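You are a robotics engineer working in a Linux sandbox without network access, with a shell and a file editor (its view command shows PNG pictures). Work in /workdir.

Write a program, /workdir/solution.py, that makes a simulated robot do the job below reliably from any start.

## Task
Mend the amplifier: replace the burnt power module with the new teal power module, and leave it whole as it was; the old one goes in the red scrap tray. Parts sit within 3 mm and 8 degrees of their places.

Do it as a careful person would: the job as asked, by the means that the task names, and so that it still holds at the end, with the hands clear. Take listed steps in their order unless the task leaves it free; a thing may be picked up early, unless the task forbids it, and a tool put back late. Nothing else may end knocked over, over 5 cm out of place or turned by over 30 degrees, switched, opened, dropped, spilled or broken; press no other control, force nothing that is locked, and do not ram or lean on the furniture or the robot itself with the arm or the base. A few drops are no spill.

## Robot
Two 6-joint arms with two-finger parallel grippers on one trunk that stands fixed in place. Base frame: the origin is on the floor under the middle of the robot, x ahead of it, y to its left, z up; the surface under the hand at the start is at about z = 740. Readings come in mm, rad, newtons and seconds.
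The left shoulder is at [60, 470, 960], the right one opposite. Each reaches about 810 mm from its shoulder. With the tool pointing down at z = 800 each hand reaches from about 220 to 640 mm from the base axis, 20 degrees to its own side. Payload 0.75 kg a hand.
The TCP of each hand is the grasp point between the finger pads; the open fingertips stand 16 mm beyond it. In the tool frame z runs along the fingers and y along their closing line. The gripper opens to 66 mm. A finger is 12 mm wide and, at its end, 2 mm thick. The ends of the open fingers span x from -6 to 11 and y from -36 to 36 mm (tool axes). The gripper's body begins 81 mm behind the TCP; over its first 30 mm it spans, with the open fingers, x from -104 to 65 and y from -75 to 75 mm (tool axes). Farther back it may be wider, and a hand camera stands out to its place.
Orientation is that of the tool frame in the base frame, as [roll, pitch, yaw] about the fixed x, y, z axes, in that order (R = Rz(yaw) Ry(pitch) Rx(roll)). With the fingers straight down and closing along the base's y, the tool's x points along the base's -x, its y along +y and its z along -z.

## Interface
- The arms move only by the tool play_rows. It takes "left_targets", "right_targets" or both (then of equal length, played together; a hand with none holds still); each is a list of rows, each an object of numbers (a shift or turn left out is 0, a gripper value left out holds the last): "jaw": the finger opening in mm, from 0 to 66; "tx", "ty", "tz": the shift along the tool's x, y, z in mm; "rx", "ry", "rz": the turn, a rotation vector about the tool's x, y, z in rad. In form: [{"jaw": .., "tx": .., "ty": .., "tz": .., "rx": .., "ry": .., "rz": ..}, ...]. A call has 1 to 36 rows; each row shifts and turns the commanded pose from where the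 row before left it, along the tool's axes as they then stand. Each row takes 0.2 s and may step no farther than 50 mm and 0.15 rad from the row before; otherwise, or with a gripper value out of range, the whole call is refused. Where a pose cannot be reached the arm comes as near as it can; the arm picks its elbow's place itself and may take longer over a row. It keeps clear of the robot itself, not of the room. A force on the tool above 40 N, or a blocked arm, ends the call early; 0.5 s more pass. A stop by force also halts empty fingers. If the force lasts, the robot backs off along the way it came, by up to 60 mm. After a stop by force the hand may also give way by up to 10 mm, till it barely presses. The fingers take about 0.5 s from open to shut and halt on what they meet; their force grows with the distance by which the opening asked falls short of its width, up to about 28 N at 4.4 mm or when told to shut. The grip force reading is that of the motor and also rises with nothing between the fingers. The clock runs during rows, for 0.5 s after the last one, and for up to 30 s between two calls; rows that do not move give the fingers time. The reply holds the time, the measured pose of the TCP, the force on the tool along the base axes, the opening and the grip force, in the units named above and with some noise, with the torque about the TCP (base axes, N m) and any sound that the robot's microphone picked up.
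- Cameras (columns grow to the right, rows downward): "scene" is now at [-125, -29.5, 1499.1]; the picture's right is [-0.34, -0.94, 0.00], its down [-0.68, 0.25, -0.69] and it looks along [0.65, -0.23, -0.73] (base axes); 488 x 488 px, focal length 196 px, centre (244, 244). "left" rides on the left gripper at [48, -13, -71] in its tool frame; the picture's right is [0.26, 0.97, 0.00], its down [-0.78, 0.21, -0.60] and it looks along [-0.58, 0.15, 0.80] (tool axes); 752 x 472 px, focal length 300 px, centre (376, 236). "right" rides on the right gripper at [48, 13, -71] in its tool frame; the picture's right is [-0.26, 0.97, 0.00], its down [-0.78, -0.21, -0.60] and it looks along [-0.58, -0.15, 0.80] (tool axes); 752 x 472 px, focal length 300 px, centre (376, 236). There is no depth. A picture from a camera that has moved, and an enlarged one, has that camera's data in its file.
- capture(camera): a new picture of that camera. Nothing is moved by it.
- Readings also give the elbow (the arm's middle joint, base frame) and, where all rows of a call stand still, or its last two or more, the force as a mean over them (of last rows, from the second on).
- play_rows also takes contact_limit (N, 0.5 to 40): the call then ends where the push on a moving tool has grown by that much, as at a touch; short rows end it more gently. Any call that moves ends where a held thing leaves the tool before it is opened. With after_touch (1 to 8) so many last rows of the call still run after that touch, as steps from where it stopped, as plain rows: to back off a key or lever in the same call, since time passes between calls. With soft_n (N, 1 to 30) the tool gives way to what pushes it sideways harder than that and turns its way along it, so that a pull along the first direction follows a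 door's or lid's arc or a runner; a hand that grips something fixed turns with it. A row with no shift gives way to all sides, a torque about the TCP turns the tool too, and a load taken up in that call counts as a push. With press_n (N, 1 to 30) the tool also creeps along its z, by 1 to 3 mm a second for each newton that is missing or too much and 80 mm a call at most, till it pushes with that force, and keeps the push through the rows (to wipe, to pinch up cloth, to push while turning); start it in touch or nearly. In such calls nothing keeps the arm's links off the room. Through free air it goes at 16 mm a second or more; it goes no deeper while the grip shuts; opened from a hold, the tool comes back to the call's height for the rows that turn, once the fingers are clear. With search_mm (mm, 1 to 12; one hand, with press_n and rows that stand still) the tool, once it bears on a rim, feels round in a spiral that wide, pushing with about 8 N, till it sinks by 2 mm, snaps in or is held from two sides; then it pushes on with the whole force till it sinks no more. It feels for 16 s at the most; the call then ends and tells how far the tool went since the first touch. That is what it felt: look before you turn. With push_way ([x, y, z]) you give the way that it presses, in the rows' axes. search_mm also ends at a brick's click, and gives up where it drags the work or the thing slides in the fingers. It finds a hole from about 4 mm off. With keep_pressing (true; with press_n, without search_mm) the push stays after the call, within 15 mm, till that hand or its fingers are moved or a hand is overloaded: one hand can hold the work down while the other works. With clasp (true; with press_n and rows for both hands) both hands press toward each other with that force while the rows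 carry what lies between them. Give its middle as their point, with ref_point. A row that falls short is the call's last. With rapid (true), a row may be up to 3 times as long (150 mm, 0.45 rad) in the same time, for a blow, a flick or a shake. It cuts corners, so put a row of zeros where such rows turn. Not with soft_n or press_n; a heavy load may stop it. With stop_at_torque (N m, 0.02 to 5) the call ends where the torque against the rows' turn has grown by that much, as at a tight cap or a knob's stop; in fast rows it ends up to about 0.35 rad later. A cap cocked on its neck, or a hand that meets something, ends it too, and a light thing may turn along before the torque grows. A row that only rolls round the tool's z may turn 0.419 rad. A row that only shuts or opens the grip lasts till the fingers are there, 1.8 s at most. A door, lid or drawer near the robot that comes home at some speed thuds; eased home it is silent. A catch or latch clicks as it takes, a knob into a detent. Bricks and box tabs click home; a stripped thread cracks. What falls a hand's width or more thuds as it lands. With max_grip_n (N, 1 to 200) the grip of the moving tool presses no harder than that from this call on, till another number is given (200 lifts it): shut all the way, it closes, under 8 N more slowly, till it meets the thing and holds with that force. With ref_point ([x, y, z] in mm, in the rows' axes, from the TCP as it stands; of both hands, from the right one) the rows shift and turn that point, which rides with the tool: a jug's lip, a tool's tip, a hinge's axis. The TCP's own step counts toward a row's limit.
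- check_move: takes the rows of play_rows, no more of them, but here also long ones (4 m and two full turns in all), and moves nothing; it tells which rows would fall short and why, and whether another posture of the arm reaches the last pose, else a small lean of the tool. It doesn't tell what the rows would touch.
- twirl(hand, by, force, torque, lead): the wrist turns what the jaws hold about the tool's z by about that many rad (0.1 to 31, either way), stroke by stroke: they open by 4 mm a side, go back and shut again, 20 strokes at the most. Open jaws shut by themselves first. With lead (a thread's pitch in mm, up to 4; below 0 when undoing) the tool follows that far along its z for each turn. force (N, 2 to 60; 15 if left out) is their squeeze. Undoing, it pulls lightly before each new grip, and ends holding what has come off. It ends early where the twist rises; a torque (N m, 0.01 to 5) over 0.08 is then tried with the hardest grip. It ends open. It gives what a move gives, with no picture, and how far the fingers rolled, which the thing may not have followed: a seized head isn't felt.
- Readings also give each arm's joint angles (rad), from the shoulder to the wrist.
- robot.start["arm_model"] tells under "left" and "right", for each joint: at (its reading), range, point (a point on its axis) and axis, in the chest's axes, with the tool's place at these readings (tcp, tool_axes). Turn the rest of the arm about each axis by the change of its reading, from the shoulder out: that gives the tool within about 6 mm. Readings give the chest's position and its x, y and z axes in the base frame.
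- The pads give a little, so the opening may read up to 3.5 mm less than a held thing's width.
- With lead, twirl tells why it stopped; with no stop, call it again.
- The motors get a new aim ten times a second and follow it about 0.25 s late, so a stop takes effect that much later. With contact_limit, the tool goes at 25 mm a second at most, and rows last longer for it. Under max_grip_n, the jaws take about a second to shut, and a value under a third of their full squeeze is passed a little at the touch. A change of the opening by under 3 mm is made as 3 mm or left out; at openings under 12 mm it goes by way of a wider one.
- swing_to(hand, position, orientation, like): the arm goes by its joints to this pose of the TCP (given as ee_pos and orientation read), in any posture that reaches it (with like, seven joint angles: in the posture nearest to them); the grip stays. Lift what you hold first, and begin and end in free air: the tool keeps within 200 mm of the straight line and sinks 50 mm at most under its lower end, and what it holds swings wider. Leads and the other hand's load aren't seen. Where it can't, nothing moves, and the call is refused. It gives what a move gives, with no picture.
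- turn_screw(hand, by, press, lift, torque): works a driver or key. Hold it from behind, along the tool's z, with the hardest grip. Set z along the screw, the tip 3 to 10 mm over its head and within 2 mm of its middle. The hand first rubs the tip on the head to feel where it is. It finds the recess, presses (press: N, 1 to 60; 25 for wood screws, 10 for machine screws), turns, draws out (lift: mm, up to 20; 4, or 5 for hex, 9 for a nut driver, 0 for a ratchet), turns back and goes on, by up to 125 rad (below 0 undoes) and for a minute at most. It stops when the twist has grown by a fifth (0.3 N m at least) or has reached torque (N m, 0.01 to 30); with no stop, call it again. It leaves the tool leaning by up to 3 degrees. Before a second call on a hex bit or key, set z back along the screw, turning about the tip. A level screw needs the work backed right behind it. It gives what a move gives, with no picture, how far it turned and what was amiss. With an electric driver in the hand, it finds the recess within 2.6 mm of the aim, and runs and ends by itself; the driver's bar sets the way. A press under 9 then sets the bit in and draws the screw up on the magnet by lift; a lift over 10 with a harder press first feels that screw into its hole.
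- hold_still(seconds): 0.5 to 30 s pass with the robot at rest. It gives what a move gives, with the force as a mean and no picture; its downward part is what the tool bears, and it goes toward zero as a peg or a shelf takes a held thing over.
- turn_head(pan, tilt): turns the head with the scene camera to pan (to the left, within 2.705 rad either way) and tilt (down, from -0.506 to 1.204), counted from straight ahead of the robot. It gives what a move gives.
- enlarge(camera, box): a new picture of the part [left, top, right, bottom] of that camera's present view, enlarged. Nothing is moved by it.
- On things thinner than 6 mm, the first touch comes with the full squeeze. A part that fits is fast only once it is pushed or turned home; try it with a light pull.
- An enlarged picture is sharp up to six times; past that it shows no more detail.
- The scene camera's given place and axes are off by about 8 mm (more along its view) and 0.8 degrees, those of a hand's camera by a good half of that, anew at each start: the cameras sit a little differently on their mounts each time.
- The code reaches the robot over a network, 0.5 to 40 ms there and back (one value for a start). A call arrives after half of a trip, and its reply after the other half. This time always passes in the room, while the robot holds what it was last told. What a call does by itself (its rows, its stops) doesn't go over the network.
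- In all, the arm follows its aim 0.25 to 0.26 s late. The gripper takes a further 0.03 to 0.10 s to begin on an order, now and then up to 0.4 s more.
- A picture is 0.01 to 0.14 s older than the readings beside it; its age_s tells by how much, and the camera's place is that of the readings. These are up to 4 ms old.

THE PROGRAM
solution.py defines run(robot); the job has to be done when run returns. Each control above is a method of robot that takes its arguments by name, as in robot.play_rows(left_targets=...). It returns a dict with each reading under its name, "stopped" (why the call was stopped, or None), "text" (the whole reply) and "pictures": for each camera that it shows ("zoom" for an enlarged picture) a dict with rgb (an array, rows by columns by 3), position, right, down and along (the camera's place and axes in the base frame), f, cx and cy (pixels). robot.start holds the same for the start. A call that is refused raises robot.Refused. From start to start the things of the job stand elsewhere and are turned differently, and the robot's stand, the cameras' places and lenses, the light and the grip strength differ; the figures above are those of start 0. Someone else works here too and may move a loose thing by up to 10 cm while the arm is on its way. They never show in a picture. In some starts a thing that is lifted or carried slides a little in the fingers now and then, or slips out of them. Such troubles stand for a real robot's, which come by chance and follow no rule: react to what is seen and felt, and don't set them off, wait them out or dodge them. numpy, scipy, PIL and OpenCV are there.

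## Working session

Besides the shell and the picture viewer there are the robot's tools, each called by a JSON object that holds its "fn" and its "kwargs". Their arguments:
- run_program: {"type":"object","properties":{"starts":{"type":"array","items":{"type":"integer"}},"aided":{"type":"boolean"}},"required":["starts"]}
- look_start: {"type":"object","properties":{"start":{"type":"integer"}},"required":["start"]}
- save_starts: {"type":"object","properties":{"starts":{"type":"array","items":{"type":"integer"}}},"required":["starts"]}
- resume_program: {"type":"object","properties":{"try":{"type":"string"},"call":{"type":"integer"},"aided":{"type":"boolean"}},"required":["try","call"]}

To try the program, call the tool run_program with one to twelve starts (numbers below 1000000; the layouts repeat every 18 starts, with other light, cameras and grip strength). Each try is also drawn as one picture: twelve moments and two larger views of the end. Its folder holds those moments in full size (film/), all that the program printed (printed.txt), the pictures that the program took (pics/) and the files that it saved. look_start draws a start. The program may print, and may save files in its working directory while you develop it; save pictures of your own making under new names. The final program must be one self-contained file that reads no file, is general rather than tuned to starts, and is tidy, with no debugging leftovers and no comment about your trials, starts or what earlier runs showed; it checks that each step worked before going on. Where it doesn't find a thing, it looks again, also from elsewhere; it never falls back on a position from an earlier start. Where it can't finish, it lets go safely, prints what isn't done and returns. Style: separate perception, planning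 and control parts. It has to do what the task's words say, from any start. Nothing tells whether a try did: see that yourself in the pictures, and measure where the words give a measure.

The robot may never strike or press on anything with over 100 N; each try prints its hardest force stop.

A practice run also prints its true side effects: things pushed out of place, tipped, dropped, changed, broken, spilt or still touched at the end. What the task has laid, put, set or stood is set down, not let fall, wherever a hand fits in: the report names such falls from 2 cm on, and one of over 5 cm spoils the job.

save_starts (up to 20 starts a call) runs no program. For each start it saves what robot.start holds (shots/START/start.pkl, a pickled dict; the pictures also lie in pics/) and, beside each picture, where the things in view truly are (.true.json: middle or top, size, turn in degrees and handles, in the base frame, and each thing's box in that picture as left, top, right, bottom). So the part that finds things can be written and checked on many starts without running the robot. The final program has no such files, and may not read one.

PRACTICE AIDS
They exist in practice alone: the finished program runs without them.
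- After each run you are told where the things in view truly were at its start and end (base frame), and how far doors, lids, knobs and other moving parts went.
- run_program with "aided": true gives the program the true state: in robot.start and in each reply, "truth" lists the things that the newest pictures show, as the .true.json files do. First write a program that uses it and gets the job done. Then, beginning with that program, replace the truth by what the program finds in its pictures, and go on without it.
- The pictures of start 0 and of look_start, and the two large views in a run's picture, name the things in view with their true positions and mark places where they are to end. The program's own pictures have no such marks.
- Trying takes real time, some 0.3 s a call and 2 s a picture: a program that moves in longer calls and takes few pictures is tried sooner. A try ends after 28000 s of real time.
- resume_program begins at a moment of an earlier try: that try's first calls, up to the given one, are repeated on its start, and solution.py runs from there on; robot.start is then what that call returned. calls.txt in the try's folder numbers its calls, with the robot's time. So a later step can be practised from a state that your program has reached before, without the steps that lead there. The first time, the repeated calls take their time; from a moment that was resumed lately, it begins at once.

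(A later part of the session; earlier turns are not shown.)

```bash
cd /workdir; sed -e 's/array//g' runs/003_start0/printed.txt | cut -c1-170 | head -125; ls runs/003_start0/pics
```

```text
/workdir/runs/003_start0
zero 0.8 [ 352.8 -224.9 1050.4] None [1.3, 0.7, 0.8] 66.0 None []
time: 0.8
left_ee_pos: [345.9, 70.2, 964.9]
left_orientation: [3.133, -0.011, -3.141]
left_contact_force: [-0.1, -0.2, 0.0]
left_mean force: [0.15, -0.34, 0.47]
left_wrist_torque: [0.04, -0.06, -0.01]
left_gripper_width: 66.0
left_grasp_force: 0.0
left_joint angles: [0.948, 0.499, 0.0, 1.173, 0.003, 1.484, 0.948]
left_elbow: [174.0, 311.1, 1195.0]
right_ee_pos: [352.8, -224.9, 1050.4]
right_orientation: [-3.133, -0.009, 3.14]
right_contact_force: [1.3, 0.7, 0.8]
right_mean force: [0.44, 0.34, 0.31]
right_wrist_torque: [-0.01, -0.03, 0.01]
right_gripper_width: 66.0
right_grasp_force: 0.0
right_joint angles: [0.696, 0.084, 0.0, 1.499, 0.0, 1.571, 0.696]
right_elbow: [124.9, -415.9, 1254.1]
right joints allow a turn about the tool's z of: [2.269, -3.665]
chest position: [0.1, -0.1, 960.3]
chest axes: [[1.0, 0.0, 0.0], [0.0, 1.0, 0.0], [0.0, 0.0, 1.0]]
head pan, tilt: [-0.344, 0.815]
zero 1.9 [ 352.8 -225.  1050.4] None [0.1, -0.1, -0.9] 66.0 None []
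time: 1.9
left_ee_pos: [345.9, 70.3, 964.9]
left_orientation: [3.133, -0.011, -3.141]
left_contact_force: [-0.3, -1.1, -0.7]
left_mean force: [0.02, -0.41, -0.02]
left_wrist_torque: [0.03, -0.04, 0.03]
left_gripper_width: 66.0
left_grasp_force: 0.1
left_joint angles: [0.948, 0.499, 0.0, 1.173, 0.003, 1.484, 0.948]
left_elbow: [174.0, 311.1, 1195.0]
right_ee_pos: [352.8, -225.0, 1050.4]
right_orientation: [-3.133, -0.009, 3.14]
right_contact_force: [0.1, -0.1, -0.9]
right_mean force: [0.57, 0.3, -0.1]
right_wrist_torque: [0.0, -0.04, 0.0]
right_gripper_width: 66.0
right_grasp_force: 0.0
right_joint angles: [0.696, 0.084, 0.0, 1.499, 0.0, 1.571, 0.696]
right_elbow: [124.9, -415.9, 1254.1]
right joints allow a turn about the tool's z of: [2.269, -3.665]
chest position: [0.1, -0.1, 960.3]
chest axes: [[1.0, 0.0, 0.0], [0.0, 1.0, 0.0], [0.0, 0.0, 1.0]]
head pan, tilt: [-0.344, 0.815]
zero 2.6 [ 352.8 -225.  1050.4] None [0.0, 1.0, 0.1] 66.0 None []
every row is in reach
move 4.6 [ 352.5 -248.4  907.5] (([2.5, 1.6, 7.5]), ([ 0.49, -0.69,  0.09])) [1.4, 1.3, 4.9] 66.0 None []
hold 6.1 [ 351.7 -249.1  905.7] (([1.7, 0.9, 5.7]), ([ 0.44, -0.57,  0.09])) [2.7, 2.0, 4.6] 66.0 None []
zero 6.8 [ 351.6 -249.2  905.5] (([1.6, 0.8, 5.5]), ([ 0.38, -0.52,  0.09])) [1.2, 1.2, 4.6] 66.0 None []
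x1 7.6 [ 351.5 -249.3  905.2] (([0.5, 0.7, 5.2]), ([ 0.38, -0.52,  0.09])) [-1.6, -0.2, 3.1] 66.0 None []
x1 8.3 [ 351.7 -249.8  904.3] (([-0.3,  0.2,  4.3]), ([ 0.32, -0.4 ,  0.09])) [-3.7, -1.0, 3.3] 66.0 None []
x1 9.0 [ 351.8 -249.8  903.9] (([-1.2,  0.2,  3.9]), ([ 0.32, -0.4 ,  0.09])) [-4.5, -3.3, 1.5] 66.0 None []
x1 9.8 [ 352.  -250.4  902.3] (([-2. , -0.4,  2.3]), ([ 0.09, -0.23,  0.09])) [-9.6, -6.8, -1.3] 66.0 None []
x1 10.5 [ 353.  -250.7  901.8] (([-2. , -0.7,  1.8]), ([ 0.09, -0.11,  0.09])) [-9.8, -6.1, -1.8] 66.0 None []
x1 11.2 [ 354.4 -250.5  902.4] (([-1.6, -0.5,  2.4]), ([ 0.09, -0.23,  0.09])) [-9.9, -6.5, -1.5] 66.0 None []
x1 12.0 [ 354.6 -250.4  902.6] (([-2.4, -0.4,  2.6]), ([ 0.21, -0.23,  0.09])) [-8.8, -5.6, -1.5] 66.0 None []
x1 12.7 [ 356.1 -250.5  901.7] (([-1.9, -0.5,  1.7]), ([ 0.09, -0.23,  0.09])) [-10.3, -5.6, -2.1] 66.0 None []
x-1 13.4 [ 356.4 -250.6  901.9] (([-0.6, -0.6,  1.9]), ([ 0.09, -0.23,  0.09])) [-6.2, -4.2, -0.9] 66.0 None []
x-1 14.2 [ 356.5 -250.6  902. ] (([ 0.5, -0.6,  2. ]), ([ 0.09, -0.23,  0.09])) [-4.1, -3.2, -0.7] 66.0 None []
x-1 14.9 [ 356.4 -250.3  902. ] (([ 1.4, -0.3,  2. ]), ([ 0.09, -0.23,  0.09])) [-2.1, -2.2, -0.4] 66.0 None []
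x-1 15.6 [ 356.  -249.8  902.1] (([2. , 0.2, 2.1]), ([ 0.09, -0.23,  0.09])) [3.6, 0.4, 1.2] 66.0 None []
x-1 16.4 [ 355.5 -249.3  902.1] (([2.5, 0.7, 2.1]), ([ 0.09, -0.23,  0.09])) [2.5, 1.4, 2.1] 66.0 None []
x-1 17.1 [ 355.3 -249.5  902. ] (([3.3, 0.5, 2. ]), ([ 0.09, -0.11,  0.09])) [5.5, 4.2, 1.3] 66.0 None []
x-1 17.8 [ 353.7 -249.3  901.3] (([2.7, 0.7, 1.3]), ([-0.02, -0.  ,  0.09])) [5.9, 3.4, 1.8] 66.0 None []
x-1 18.6 [ 352.3 -249.1  900.2] (([2.3, 0.9, 0.2]), ([-0.09,  0.23,  0.09])) [7.7, 4.1, 1.2] 66.0 None []
x-1 19.3 [ 351.8 -248.8  900. ] (([2.8, 1.2, 0. ]), ([-0.09,  0.23,  0.09])) [7.2, 4.6, 1.5] 66.0 None []
x-1 20.0 [ 350.4 -249.2  899.3] (([ 2.4,  0.8, -0.7]), ([-0.21,  0.34,  0.09])) [8.1, 4.7, 1.3] 66.0 None []
x-1 20.8 [ 349.2 -249.9  897.9] (([ 2.2,  0.1, -2.1]), ([-0.44,  0.52,  0.09])) [8.5, 5.1, -0.2] 66.0 None []
x-1 21.5 [ 348.  -249.7  897.3] (([ 2. ,  0.3, -2.7]), ([-0.44,  0.63,  0.09])) [9.6, 5.6, 0.5] 66.0 None []
x1 22.2 [ 347.8 -249.8  897.3] (([ 0.8,  0.2, -2.7]), ([-0.44,  0.63,  0.09])) [8.2, 5.4, -0.4] 66.0 None []
x1 23.0 [ 347.9 -249.8  897.2] (([-0.1,  0.2, -2.8]), ([-0.44,  0.52,  0.09])) [3.7, 2.8, -0.5] 66.0 None []
x1 23.7 [ 348.  -249.8  897.3] (([-1. ,  0.2, -2.7]), ([-0.44,  0.52,  0.09])) [1.4, 2.5, -1.0] 66.0 None []
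x1 24.4 [ 348.  -249.8  897.3] (([-2. ,  0.2, -2.7]), ([-0.44,  0.52,  0.09])) [0.9, 1.5, -0.9] 66.0 None []
y1 25.2 [ 348.2 -249.8  897.4] (([-1.8, -0.8, -2.6]), ([-0.44,  0.52,  0.09])) [-2.4, -1.4, -2.1] 66.0 None []
y1 25.9 [ 348.3 -249.7  897.6] (([-1.7, -1.7, -2.4]), ([-0.32,  0.52,  0.09])) [-3.2, -2.2, -2.9] 66.0 None []
y1 26.6 [ 348.4 -249.5  897.7] (([-1.6, -2.5, -2.3]), ([-0.32,  0.4 ,  0.09])) [-3.0, -3.0, -1.3] 66.0 None []
y1 27.4 [ 348.5 -248.7  898.2] (([-1.5, -2.7, -1.8]), ([-0.21,  0.4 ,  0.09])) [-5.9, -5.9, -3.6] 66.0 None []
y1 28.1 [ 348.7 -247.7  899. ] (([-1.3, -2.7, -1. ]), ([-0.21,  0.29,  0.09])) [-6.0, -6.0, -3.0] 66.0 None []
y1 28.8 [ 349.2 -246.1  899.6] (([-0.8, -2.1, -0.4]), ([-0.09,  0.11,  0.09])) [-7.4, -6.1, -2.3] 66.0 None []
y1 29.6 [ 348.8 -244.7  900.1] (([-1.2, -1.7,  0.1]), ([0.03, 0.11, 0.03])) [-6.9, -7.4, -2.6] 66.0 None []
y1 30.3 [ 349.9 -243.3  902.1] (([-0.1, -1.3,  2.1]), ([ 0.09, -0.11,  0.03])) [-7.5, -8.3, -1.6] 66.0 None []
y-1 31.0 [ 350.  -243.1  902.2] (([ 0. , -0.1,  2.2]), ([ 0.09, -0.11,  0.03])) [-7.1, -6.5, -1.6] 66.0 None []
y-1 31.8 [ 350.2 -243.   902.3] (([0.2, 1. , 2.3]), ([ 0.09, -0.11,  0.03])) [-5.2, -4.1, -0.8] 66.0 None []
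y-1 32.5 [ 350.4 -243.5  902.3] (([0.4, 1.5, 2.3]), ([ 0.09, -0.11,  0.03])) [0.6, 1.1, 1.0] 66.0 None []
y-1 33.2 [ 351.  -244.3  902.2] (([1. , 1.7, 2.2]), ([ 0.09, -0.11,  0.03])) [2.8, 3.7, 1.9] 66.0 None []
y-1 34.0 [ 351.7 -244.8  902.1] (([1.7, 2.2, 2.1]), ([ 0.09, -0.11,  0.09])) [3.1, 3.4, 3.0] 66.0 None []
y-1 34.7 [ 351.2 -246.1  900.7] (([1.2, 1.9, 0.7]), ([-0.03, -0.  ,  0.09])) [5.1, 5.0, 3.2] 66.0 None []
y-1 35.4 [ 351.1 -246.3  900.6] (([1.1, 2.7, 0.6]), ([-0.03, -0.  ,  0.09])) [5.1, 4.6, 2.6] 66.0 None []
y-1 36.1 [ 351.7 -247.3  900.7] (([1.7, 2.7, 0.7]), ([-0.03, -0.  ,  0.09])) [4.7, 4.0, 2.7] 66.0 None []
y-1 36.9 [ 351.  -248.8  899.5] (([ 1. ,  2.2, -0.5]), ([-0.09,  0.17,  0.09])) [6.4, 5.5, 2.2] 66.0 None []
y-1 37.6 [ 350.9 -249.7  899.2] (([ 0.9,  2.3, -0.8]), ([-0.21,  0.29,  0.09])) [6.9, 6.0, 0.8] 66.0 None []
y-1 38.4 [ 350.7 -250.8  897.9] (([ 0.7,  2.2, -2.1]), ([-0.21,  0.29,  0.09])) [8.1, 6.8, 1.9] 66.0 None []
y-1 39.1 [ 350.8 -251.8  898. ] (([ 0.8,  2.2, -2. ]), ([-0.21,  0.4 ,  0.09])) [7.9, 6.8, -0.5] 66.0 None []
y1 39.8 [ 350.8 -251.9  897.9] (([ 0.8,  1.1, -2.1]), ([-0.21,  0.4 ,  0.09])) [5.5, 3.7, 0.4] 66.0 None []
y1 40.5 [ 350.7 -252.   897.9] (([ 0.7,  0. , -2.1]), ([-0.21,  0.4 ,  0.09])) [1.4, 1.9, -1.1] 66.0 None []
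y1 41.3 [ 350.6 -251.9  897.9] (([ 0.6, -0.9, -2.1]), ([-0.21,  0.4 ,  0.09])) [0.1, -1.1, -2.4] 66.0 None []
y1 42.0 [ 350.4 -251.5  898. ] (([ 0.4, -1.5, -2. ]), ([-0.21,  0.4 ,  0.09])) [-0.6, -0.5, -2.6] 66.0 None []
z1 42.8 [ 349.8 -251.2  898. ] (([-0.2, -1.2, -3. ]), ([-0.32,  0.4 ,  0.09])) [-0.8, -2.0, -3.9] 66.0 None []
z1 43.5 [ 349.1 -251.2  898.1] (([-0.9, -1.2, -3.9]), ([-0.44,  0.63,  0.09])) [-0.6, -1.4, -3.8] 66.0 None []
z1 44.2 [ 348.6 -251.5  898.3] (([-1.4, -1.5, -4.7]), ([-0.49,  0.69,  0.09])) [-1.4, -0.9, -4.0] 66.0 None []
z1 45.0 [ 348.7 -251.4  898.5] (([-1.3, -1.4, -5.5]), ([-0.49,  0.69,  0.09])) [-0.9, -2.0, -4.3] 66.0 None []
z1 45.7 [ 348.4 -251.4  899. ] (([-1.6, -1.4, -6. ]), ([-0.61,  0.8 ,  0.1 ])) [-0.2, -1.2, -6.0] 66.0 None []
z1 46.4 [ 348.  -251.8  899.4] (([-2. , -1.8, -6.6]), ([-0.72,  1.03,  0.1 ])) [-2.8, -2.5, -5.9] 66.0 None []
z1 47.1 [ 348.1 -252.   899.6] (([-1.9, -2. , -7.4]), ([-0.72,  1.03,  0.1 ])) [-1.2, -0.4, -6.0] 66.0 None []
z1 47.9 [ 347.6 -252.3  899.9] (([-2.4, -2.3, -8.1]), ([-0.78,  1.09,  0.1 ])) [-1.7, -1.6, -6.1] 66.0 None []
z-1 48.6 [ 347.8 -252.2  900. ] (([-2.2, -2.2, -7. ]), ([-0.78,  1.09,  0.1 ])) [-0.9, -2.0, -6.3] 66.0 None []
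z-1 49.4 [ 348.  -252.1  900.2] (([-2. , -2.1, -5.8]), ([-0.72,  0.97,  0.1 ])) [1.7, 1.4, -3.5] 66.0 None []
z-1 50.1 [ 348.2 -251.9  900.4] (([-1.8, -1.9, -4.6]), ([-0.72,  0.97,  0.1 ])) [1.0, 0.4, -3.3] 66.0 None []
z-1 50.8 [ 348.4 -251.5  900.7] (([-1.6, -1.5, -3.3]), ([-0.61,  0.92,  0.1 ])) [1.1, 0.9, -1.4] 66.0 None []
z-1 51.6 [ 348.8 -251.1  900.8] (([-1.2, -1.1, -2.2]), ([-0.49,  0.69,  0.09])) [2.2, 0.7, -1.8] 66.0 None []
z-1 52.3 [ 349.4 -250.6  900.7] (([-0.6, -0.6, -1.3]), ([-0.38,  0.63,  0.09])) [2.7, 2.0, -0.8] 66.0 None []
z-1 53.0 [ 350.2 -250.2  900.7] (([ 0.2, -0.2, -0.3]), ([-0.21,  0.29,  0.09])) [2.0, 1.0, 0.8] 66.0 None []
z-1 53.8 [ 350.8 -249.6  900.7] (([0.8, 0.4, 0.7]), ([-0.09,  0.23,  0.09])) [3.8, 2.2, 1.8] 66.0 None []
z-1 54.5 [ 351.2 -249.3  900.6] (([1.2, 0.7, 1.6]), ([-0.02,  0.11,  0.09])) [1.3, -0.5, 1.9] 66.0 None []
z-1 55.2 [ 351.5 -248.7  900.4] (([1.5, 1.3, 2.4]), ([ 0.21, -0.11,  0.09])) [4.6, 3.4, 3.8] 66.0 None []
z-1 56.0 [ 351.6 -248.6  900. ] (([1.6, 1.4, 3. ]), ([ 0.21, -0.17,  0.09])) [4.7, 3.2, 3.1] 66.0 None []
z-1 56.7 [ 351.9 -248.6  899.6] (([1.9, 1.4, 3.6]), ([ 0.32, -0.29,  0.09])) [3.9, 2.6, 3.7] 66.0 None []
z1 57.5 [ 351.8 -248.7  899.4] (([1.8, 1.3, 2.4]), ([ 0.32, -0.29,  0.09])) [1.7, 0.8, 1.2] 66.0 None []
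z1 58.2 [ 351.5 -248.9  899.3] (([1.5, 1.1, 1.3]), ([ 0.21, -0.23,  0.09])) [-1.1, -0.3, -0.2] 66.0 None []
z1 58.9 [ 351.1 -249.1  899.3] (([1.1, 0.9, 0.3]), ([ 0.09, -0.11,  0.09])) [-1.1, -0.1, -0.5] 66.0 None []
000_left.json
000_left.png
000_right.json
000_right.png
000_scene.json
000_scene.png
092_right.json
092_right.png
094_right.json
094_right.png
096_right.json
096_right.png
099_right.json
099_right.png
101_right.json
101_right.png
103_right.json
103_right.png
```

```bash
cd /workdir; cat > mont.py <<'EOF'
import sys,cv2,numpy as np,os
def mont(files,out,cols=3,w=None):
    ims=[cv2.imread(f) if isinstance(f,str) else f for f in files]
    if w is None: w=min(max(i.shape[1] for i in ims),2000//cols)
    res=[]
    for f,im in zip(files,ims):
        im=cv2.resize(im,(w,int(im.shape[0]*w/im.shape[1])),interpolation=cv2.INTER_AREA if w<im.shape[1] else cv2.INTER_CUBIC)
        if isinstance(f,str): cv2.putText(im,'/'.join(f.split('/')[-3::2])[-32:],(4,14),0,0.45,(0,255,255),1)
        res.append(im)
    rows=[]
    for k in range(0,len(res),cols):
        row=res[k:k+cols]; h=max(i.shape[0] for i in row)
        row=[np.pad(i,((0,h-i.shape[0]),(0,0),(0,0))) for i in row]
        row+= [np.zeros((h,w,3),np.uint8)]*(cols-len(row))
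        rows.append(np.hstack(row))
    cv2.imwrite(out,np.vstack(rows))
if __name__=='__main__':
    mont(sys.argv[3:],sys.argv[1],int(sys.argv[2]))
EOF
python3 mont.py tmp/m.png 2 runs/003_start0/pics/{092,094,096,099,101,103}_right.png
```

```text
(no output)
```

View /workdir/tmp/m.png

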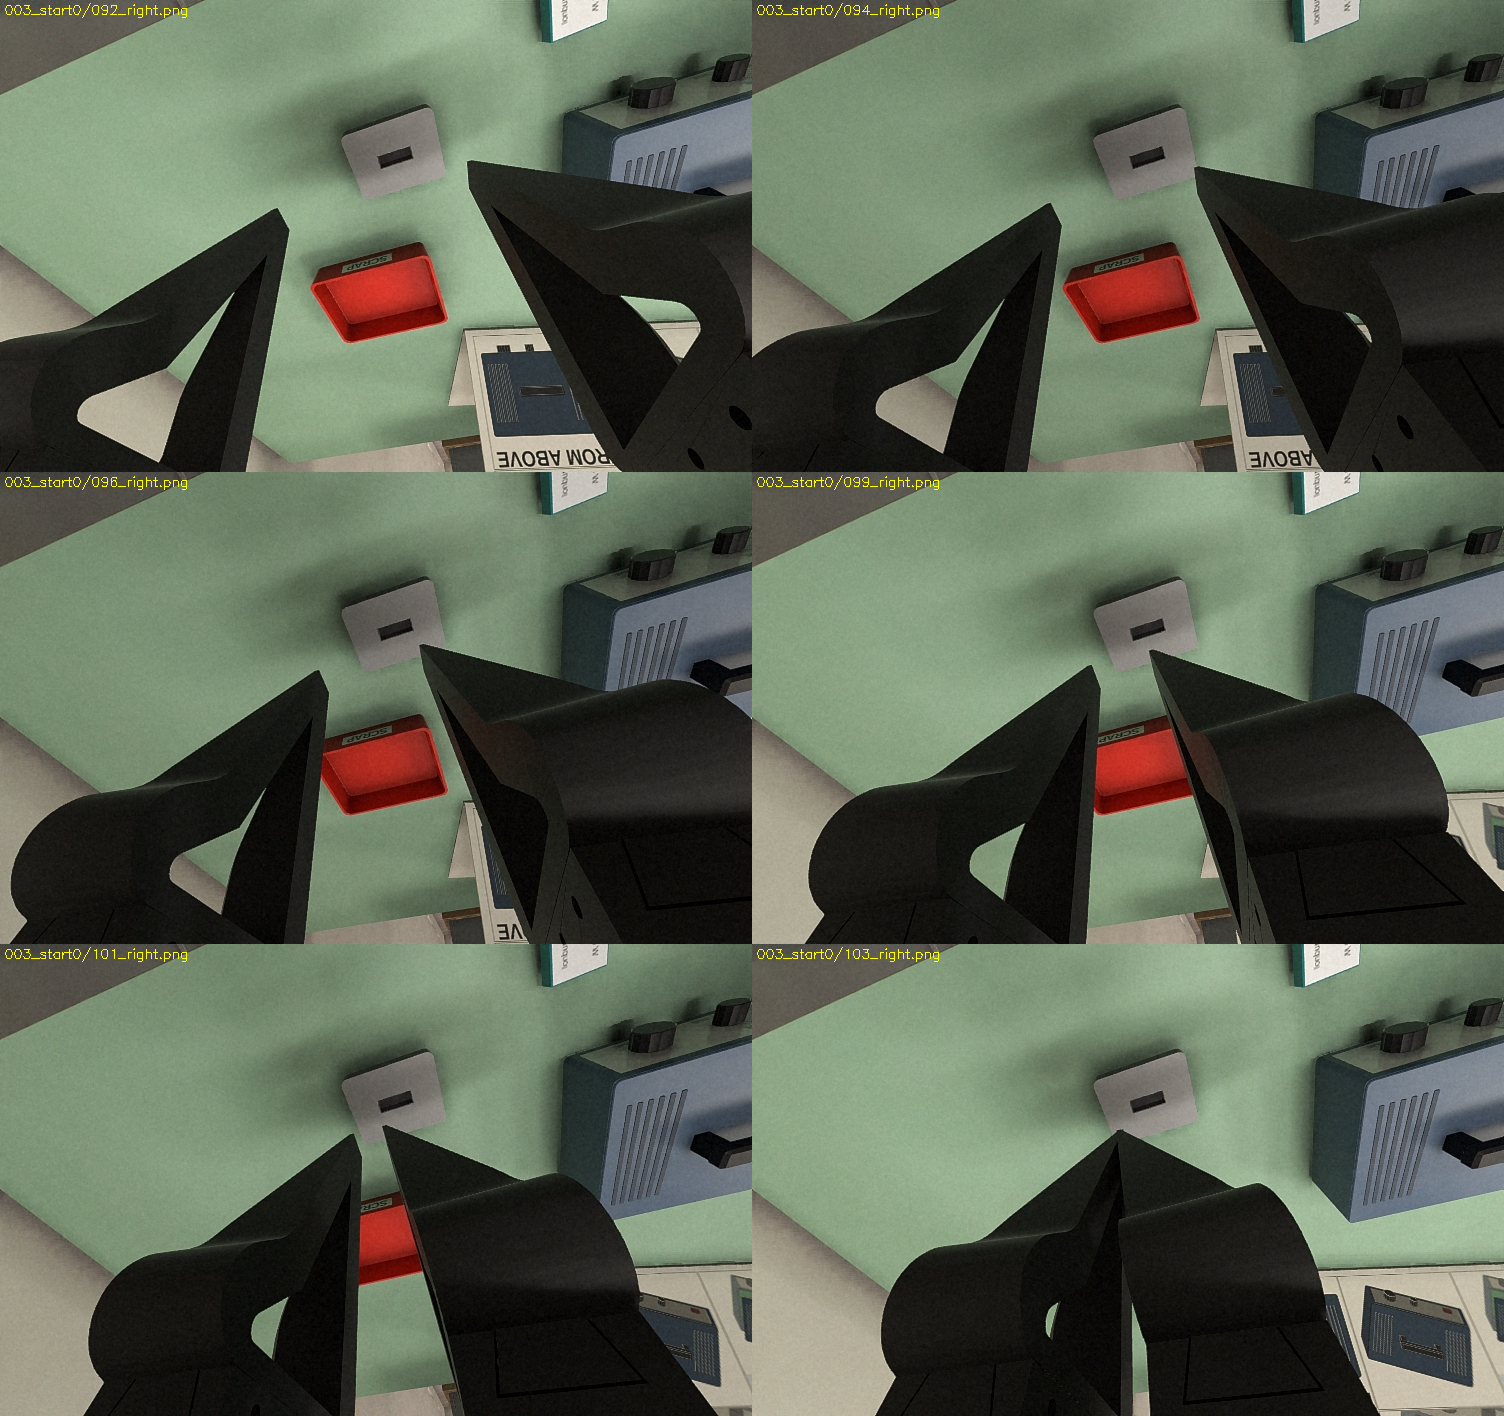

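```bash
cd /workdir; mkdir -p dev; cat > dev/xl.py <<'EOF'
import numpy as np, pickle, time, os, cv2
from scipy.spatial.transform import Rotation as Ro
np.set_printoptions(precision=2,suppress=True,linewidth=200)
def pose(r,h):
    T=np.eye(4); T[:3,:3]=Ro.from_euler('xyz',r[h+'_orientation']).as_matrix(); T[:3,3]=r[h+'_ee_pos']; return T
def rows_to(A,B,step=25,rstep=0.1):
    d=B[:3,3]-A[:3,3]; w=Ro.from_matrix(A[:3,:3].T@B[:3,:3]).as_rotvec()
    n=int(max(1,np.ceil(np.linalg.norm(d)/step),np.ceil(np.linalg.norm(w)/rstep)))
    R=A[:3,:3]; rows=[]
    for i in range(n):
        t=R.T@d/n
        rows.append(dict(tx=t[0],ty=t[1],tz=t[2],rx=w[0]/n,ry=w[1]/n,rz=w[2]/n))
        R=R@Ro.from_rotvec(w/n).as_matrix()
    return [{k:float(v) for k,v in r.items()} for r in rows]
def down(p,yaw=0,tilt=0,roll=0):
    T=np.eye(4); T[:3,:3]=Ro.from_euler('z',yaw,degrees=True).as_matrix()@np.diag([-1.,1,-1])@Ro.from_euler('yx',[tilt,roll],degrees=True).as_matrix(); T[:3,3]=p; return T
class X:
    def __init__(s,robot):
        s.robot=robot; s.r=robot.start; s.C={h:pose(s.r,h) for h in('left','right')}; s.n=0; s.truth={}
        s.note(s.r)
    def note(s,r):
        for t in r.get('truth',[]) or []:
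            if 'centre' in t: s.truth[t['name']]=t
    def show(s,tag,h='right'):
        r=s.r; P=pose(r,h); T=s.C[h]
        print(tag,r['time'],P[:3,3],P[:3,3]-T[:3,3],np.degrees(Ro.from_matrix(P[:3,:3]@T[:3,:3].T).as_rotvec()),r[h+'_contact_force'],r[h+'_gripper_width'],r[h+'_grasp_force'],r['stopped'],{k:v for k,v in r.items() if 'sound' in k or 'heard' in k})
    def play(s,h,rows,**kw):
        for k in range(0,len(rows),36):
            s.r=s.robot.play_rows(**{h+'_targets':rows[k:k+36]},**kw); s.note(s.r)
            if s.r['stopped']: print('STOP',s.r['stopped']); break
    def go(s,h,T,step=25,rstep=0.1,**kw):
        s.play(h,rows_to(s.C[h],T,step,rstep),**kw); s.C[h]=T.copy(); s.show('go',h)
    def jaw(s,h,j,**kw):
        s.play(h,[{'jaw':j}],**kw); s.show('jaw',h)
    def pic(s,cam,box=None,tag=''):
        r=s.robot.capture(camera=cam) if box is None else s.robot.enlarge(camera=cam,box=[int(b) for b in box])
        s.note(r)
        p=list(r['pictures'].values())[0]
        s.n+=1
        d=dict(p); d['read']={k:v for k,v in s.r.items() if k not in('pictures','text')}; d['truth']=r.get('truth'); d['cam']=cam; d['box']=box
        name=f'p{s.n:03d}_{cam}{"_z" if box is not None else ""}{tag}'
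        pickle.dump(d,open(name+'.pkl','wb')); cv2.imwrite(name+'.png',p['rgb'][:,:,::-1])
        return p
    def zoom_at(s,cam,P,half):
        p=s.pic(cam); d=np.array(P)-p['position']; z=d@p['along']; u=p['cx']+p['f']*(d@p['right'])/z; v=p['cy']+p['f']*(d@p['down'])/z
        H,W=p['rgb'].shape[:2]; hw=half*p['f']/z; hh=hw*H/W
        u=np.clip(u,hw,W-hw); v=np.clip(v,hh,H-hh)
        return s.pic(cam,[u-hw,v-hh,u+hw,v+hh])
EOF
cat > solution.py <<'EOF'
import sys; sys.path.insert(0,'/workdir/dev')
from xl import *
def run(robot):
    x=X(robot)
    L=np.array(x.truth['amplifier lid']['centre'])
    x.go('left',down([280,300,1000]))
    x.go('right',down([300,-300,1000],45))
    x.zoom_at('scene',L,130)
    for d,yaw,tilt in (([-90,-30,110],0,0),([-60,-80,110],45,0),([0,-110,110],90,0),([0,-60,90],90,0),([0,-20,70],90,0),([0,0,45],90,0)):
        x.go('right',down(L+d,yaw,tilt))
        x.zoom_at('right',L,120)
    x.zoom_at('scene',L,130)
    x.go('right',down(L+[0,0,8],90),step=10)
    x.pic('right'); x.zoom_at('scene',L,130)
EOF
```

```text
(no output)
```

{"fn": "run_program", "kwargs": {"starts": [16], "aided": true}}

```text
start 16: the program ran to its end; ended at 18 s after 28 calls; force stops 0; side effects: amp lid is still touched; picture: runs/004_start16/film.png
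truly, at the start (base frame, mm): teal power module middle [456.0, -140.0, 750.0], turned -131.0 degrees; amplifier lid middle [355.0, -30.0, 810.0], turned -90.0 degrees; red scrap tray top [425.0, -300.0, 744.0], turned -90.0 degrees; red scrap tray middle [425.0, -300.0, 753.0], turned -90.0 degrees; amplifier middle [349.0, -30.0, 770.0], turned -90.0 degrees; module carrier middle [285.0, -245.0, 746.0], turned -90.0 degrees; leaflet middle [665.0, -119.0, 873.0], turned -102.0 degrees
truly, at the end (base frame, mm): teal power module middle [456.0, -140.0, 750.0], turned -131.0 degrees; amplifier lid middle [355.0, -30.0, 810.0], turned -90.0 degrees; red scrap tray top [425.0, -300.0, 744.0], turned -90.0 degrees; amplifier middle [349.0, -30.0, 770.0], turned -90.0 degrees; module carrier middle [285.0, -245.0, 746.0], turned -90.0 degrees; red scrap tray middle [425.0, -300.0, 753.0], turned -90.0 degrees; leaflet middle [665.0, -119.0, 873.0], turned -102.0 degrees
go 2.6 [280.8 297.9 997.5] [ 0.8 -2.1 -2.5] [-0.09  0.52 -0.09] [8.5, -6.2, 3.6] 66.0 0.1 None {}
go 4.7 [ 301.6 -299.6  998.1] [ 1.6  0.4 -1.9] [-0.62  0.68 -0.68] [9.5, 5.8, 2.1] 66.0 0.1 None {}
go 7.6 [267.  -63.6 921.7] [ 2.  -3.6  1.7] [-0.38 -0.57  0.2 ] [-4.9, -10.0, -1.5] 66.0 0.0 None {}
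go 9.9 [ 294.1 -110.6  908.7] [ -0.9  -0.6 -11.3] [-1.85  0.26 -0.09] [6.0, 11.0, -2.0] 66.0 0.1 None {}
go 12.2 [ 354.4 -140.8  921.3] [-0.6 -0.8  1.3] [-0.11 -0.49 -0.07] [-8.5, -8.8, -1.2] 66.0 0.0 None {}
go 13.5 [356. -93. 901.] [ 1. -3.  1.] [-0.29 -0.38  0.1 ] [-7.3, -10.0, -1.6] 66.0 0.0 None {}
go 14.6 [355.6 -54.3 880.2] [ 0.6 -4.3  0.2] [-0.4  -0.38  0.1 ] [-7.5, -11.4, -1.3] 66.0 0.1 None {}
go 15.8 [357.  -32.6 855.3] [ 2.  -2.6  0.3] [-0.57 -0.32  0.1 ] [-7.7, -13.0, 0.8] 66.0 0.2 None {}
go 17.4 [358.8 -29.  822.9] [3.8 1.  4.9] [-0.11 -0.72  0.16] [0.5, 0.9, 5.0] 66.0 0.0 None {}
```

```bash
cd /workdir; ls runs/004_start16/*.png; python3 mont.py tmp/m.png 3 runs/004_start16/p00[2-9]*.png runs/004_start16/p01*.png; python3 mont.py tmp/m.png 3 runs/004_start16/p0{03,05,07,09,11,13,17,16,19}*.png
```

```text
runs/004_start16/film.png
runs/004_start16/p001_scene.png
runs/004_start16/p002_scene_z.png
runs/004_start16/p003_right.png
runs/004_start16/p004_right_z.png
runs/004_start16/p005_right.png
runs/004_start16/p006_right_z.png
runs/004_start16/p007_right.png
runs/004_start16/p008_right_z.png
runs/004_start16/p009_right.png
runs/004_start16/p010_right_z.png
runs/004_start16/p011_right.png
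runs/004_start16/p012_right_z.png
runs/004_start16/p013_right.png
runs/004_start16/p014_right_z.png
runs/004_start16/p015_scene.png
runs/004_start16/p016_scene_z.png
runs/004_start16/p017_right.png
runs/004_start16/p018_scene.png
runs/004_start16/p019_scene_z.png
```

View /workdir/tmp/m.png

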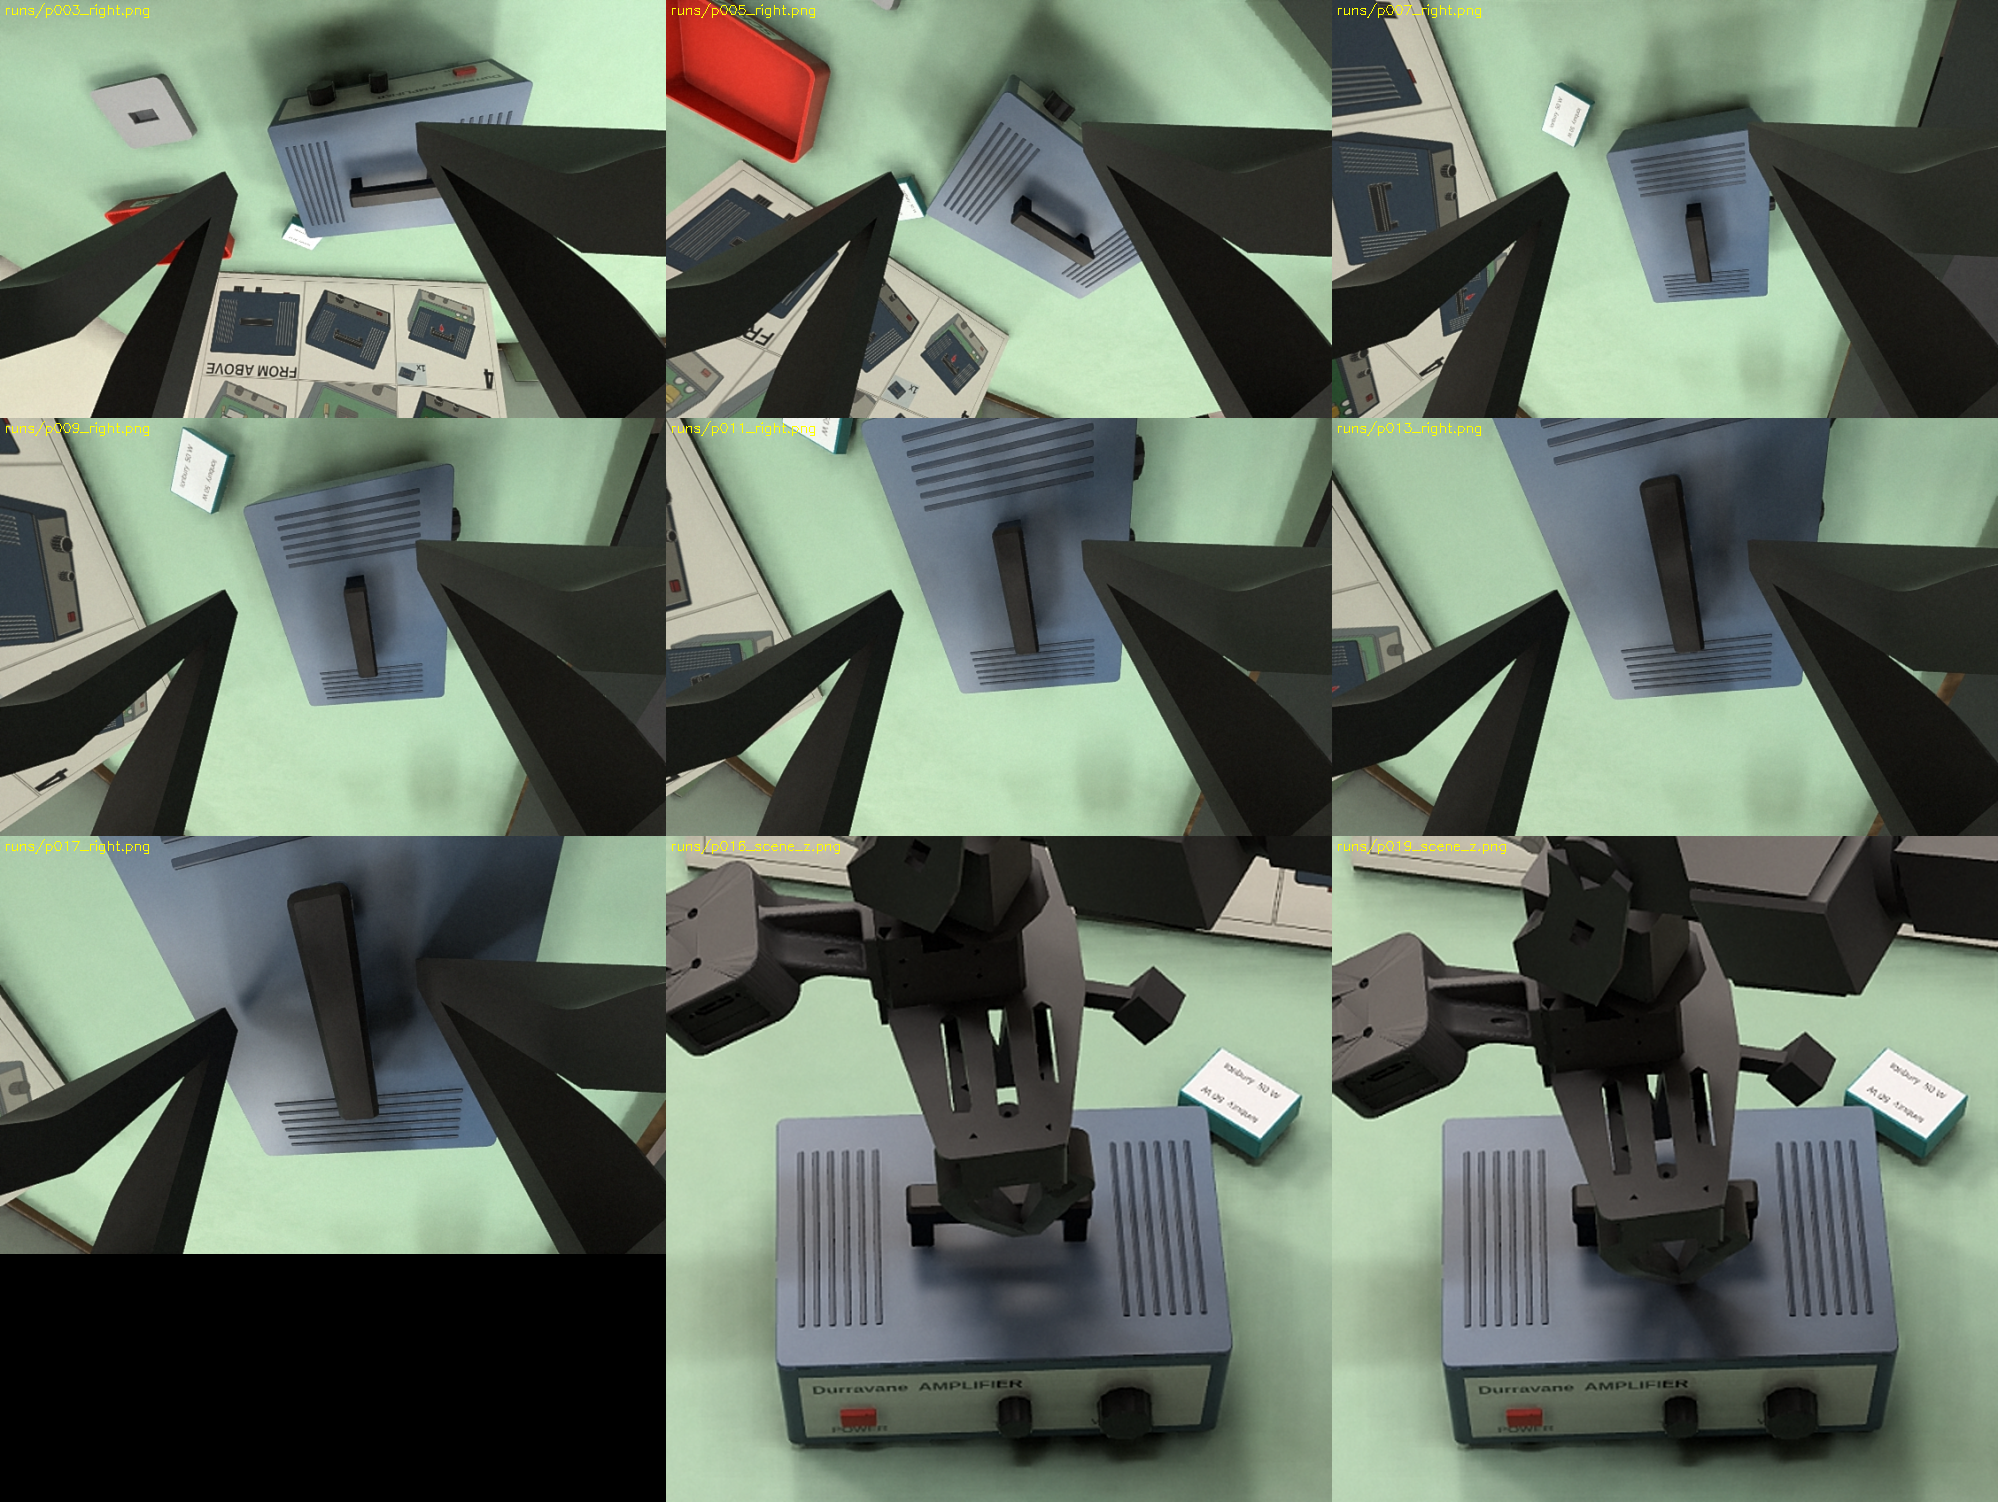

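```bash
cd /workdir; cat > dev/ortho.py <<'EOF'
import numpy as np, cv2, pickle
def ortho(p,z,x0,x1,y0,y1,res):
    xs=np.arange(x1,x0,-res); ys=np.arange(y1,y0,-res)
    X,Y=np.meshgrid(xs,ys,indexing='ij')
    d=np.stack([X,Y,np.full_like(X,z)],-1)-p['position']
    w=d@p['along']; u=p['cx']+p['f']*(d@p['right'])/w-0.5; v=p['cy']+p['f']*(d@p['down'])/w-0.5
    return cv2.remap(p['rgb'],u.astype('f4'),v.astype('f4'),cv2.INTER_CUBIC)
if __name__=='__main__':
    import sys; sys.path.insert(0,'/workdir')
    from mont import mont
    ims=[]
    for i in range(18):
        s=pickle.load(open(f'shots/{i}/start.pkl','rb'))
        im=ortho(s['pictures']['scene'],740.,100.,900.,-800.,500.,2.6)[:,:,::-1].copy()
        for x in range(200,900,100): cv2.line(im,(0,int((900-x)/2.6)),(500,int((900-x)/2.6)),(255,255,255) if x!=400 else (0,0,255),1)
        for y in range(-800,500,200): cv2.line(im,(int((500-y)/2.6),0),(int((500-y)/2.6),400),(255,255,255) if y else (0,0,255),1)
        cv2.putText(im,str(i),(5,20),0,0.7,(0,255,255),2)
        ims.append(im)
    mont(ims,'tmp/m.png',4)
EOF
python3 dev/ortho.py
cat > solution.py <<'EOF'
import sys; sys.path.insert(0,'/workdir/dev')
from xl import *
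def run(robot):
    x=X(robot)
    L=np.array(x.truth['amplifier lid']['centre'])
    x.go('left',down([280,300,1000]))
    x.go('right',down([300,-300,1000],45))
    x.go('right',down(L+[0,0,60],90))
    x.jaw('right',40)
    x.go('right',down(L+[0,0,12],90),step=10)
    x.pic('right')
    x.jaw('right',0)
    x.pic('right')
    x.go('right',down(L+[0,0,32],90),step=4)
    x.pic('right'); x.zoom_at('scene',L,130)
    x.go('right',down(L+[0,0,90],90),step=10)
    x.pic('right'); x.zoom_at('scene',L,130)
    x.go('right',down([L[0]+0,-460,900],90))
    x.zoom_at('scene',L,110)
    x.go('right',down([L[0]+0,-460,790],90))
    x.play('right',rows_to(x.C['right'],down([L[0]+0,-460,750],90),3),contact_limit=8); x.show('touch'); print(x.r['text'])
    x.play('right',[{}]*3); x.show('still')
    x.jaw('right',66)
    x.C['right']=pose(x.r,'right')
    x.go('right',down([L[0]+0,-460,900],90))
    x.pic('right')
    for d,yaw,tilt in (([-50,-30,90],0,0),([-40,-70,90],45,0),([0,-100,90],90,0),([0,-60,60],90,0),([0,-30,40],90,0),([0,0,40],90,0),([0,-30,20],90,0)):
        x.go('right',down(L+d,yaw,tilt))
        x.zoom_at('right',L+[0,-25,-35],70)
    print(x.truth)
EOF
```

```text
(no output)
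```

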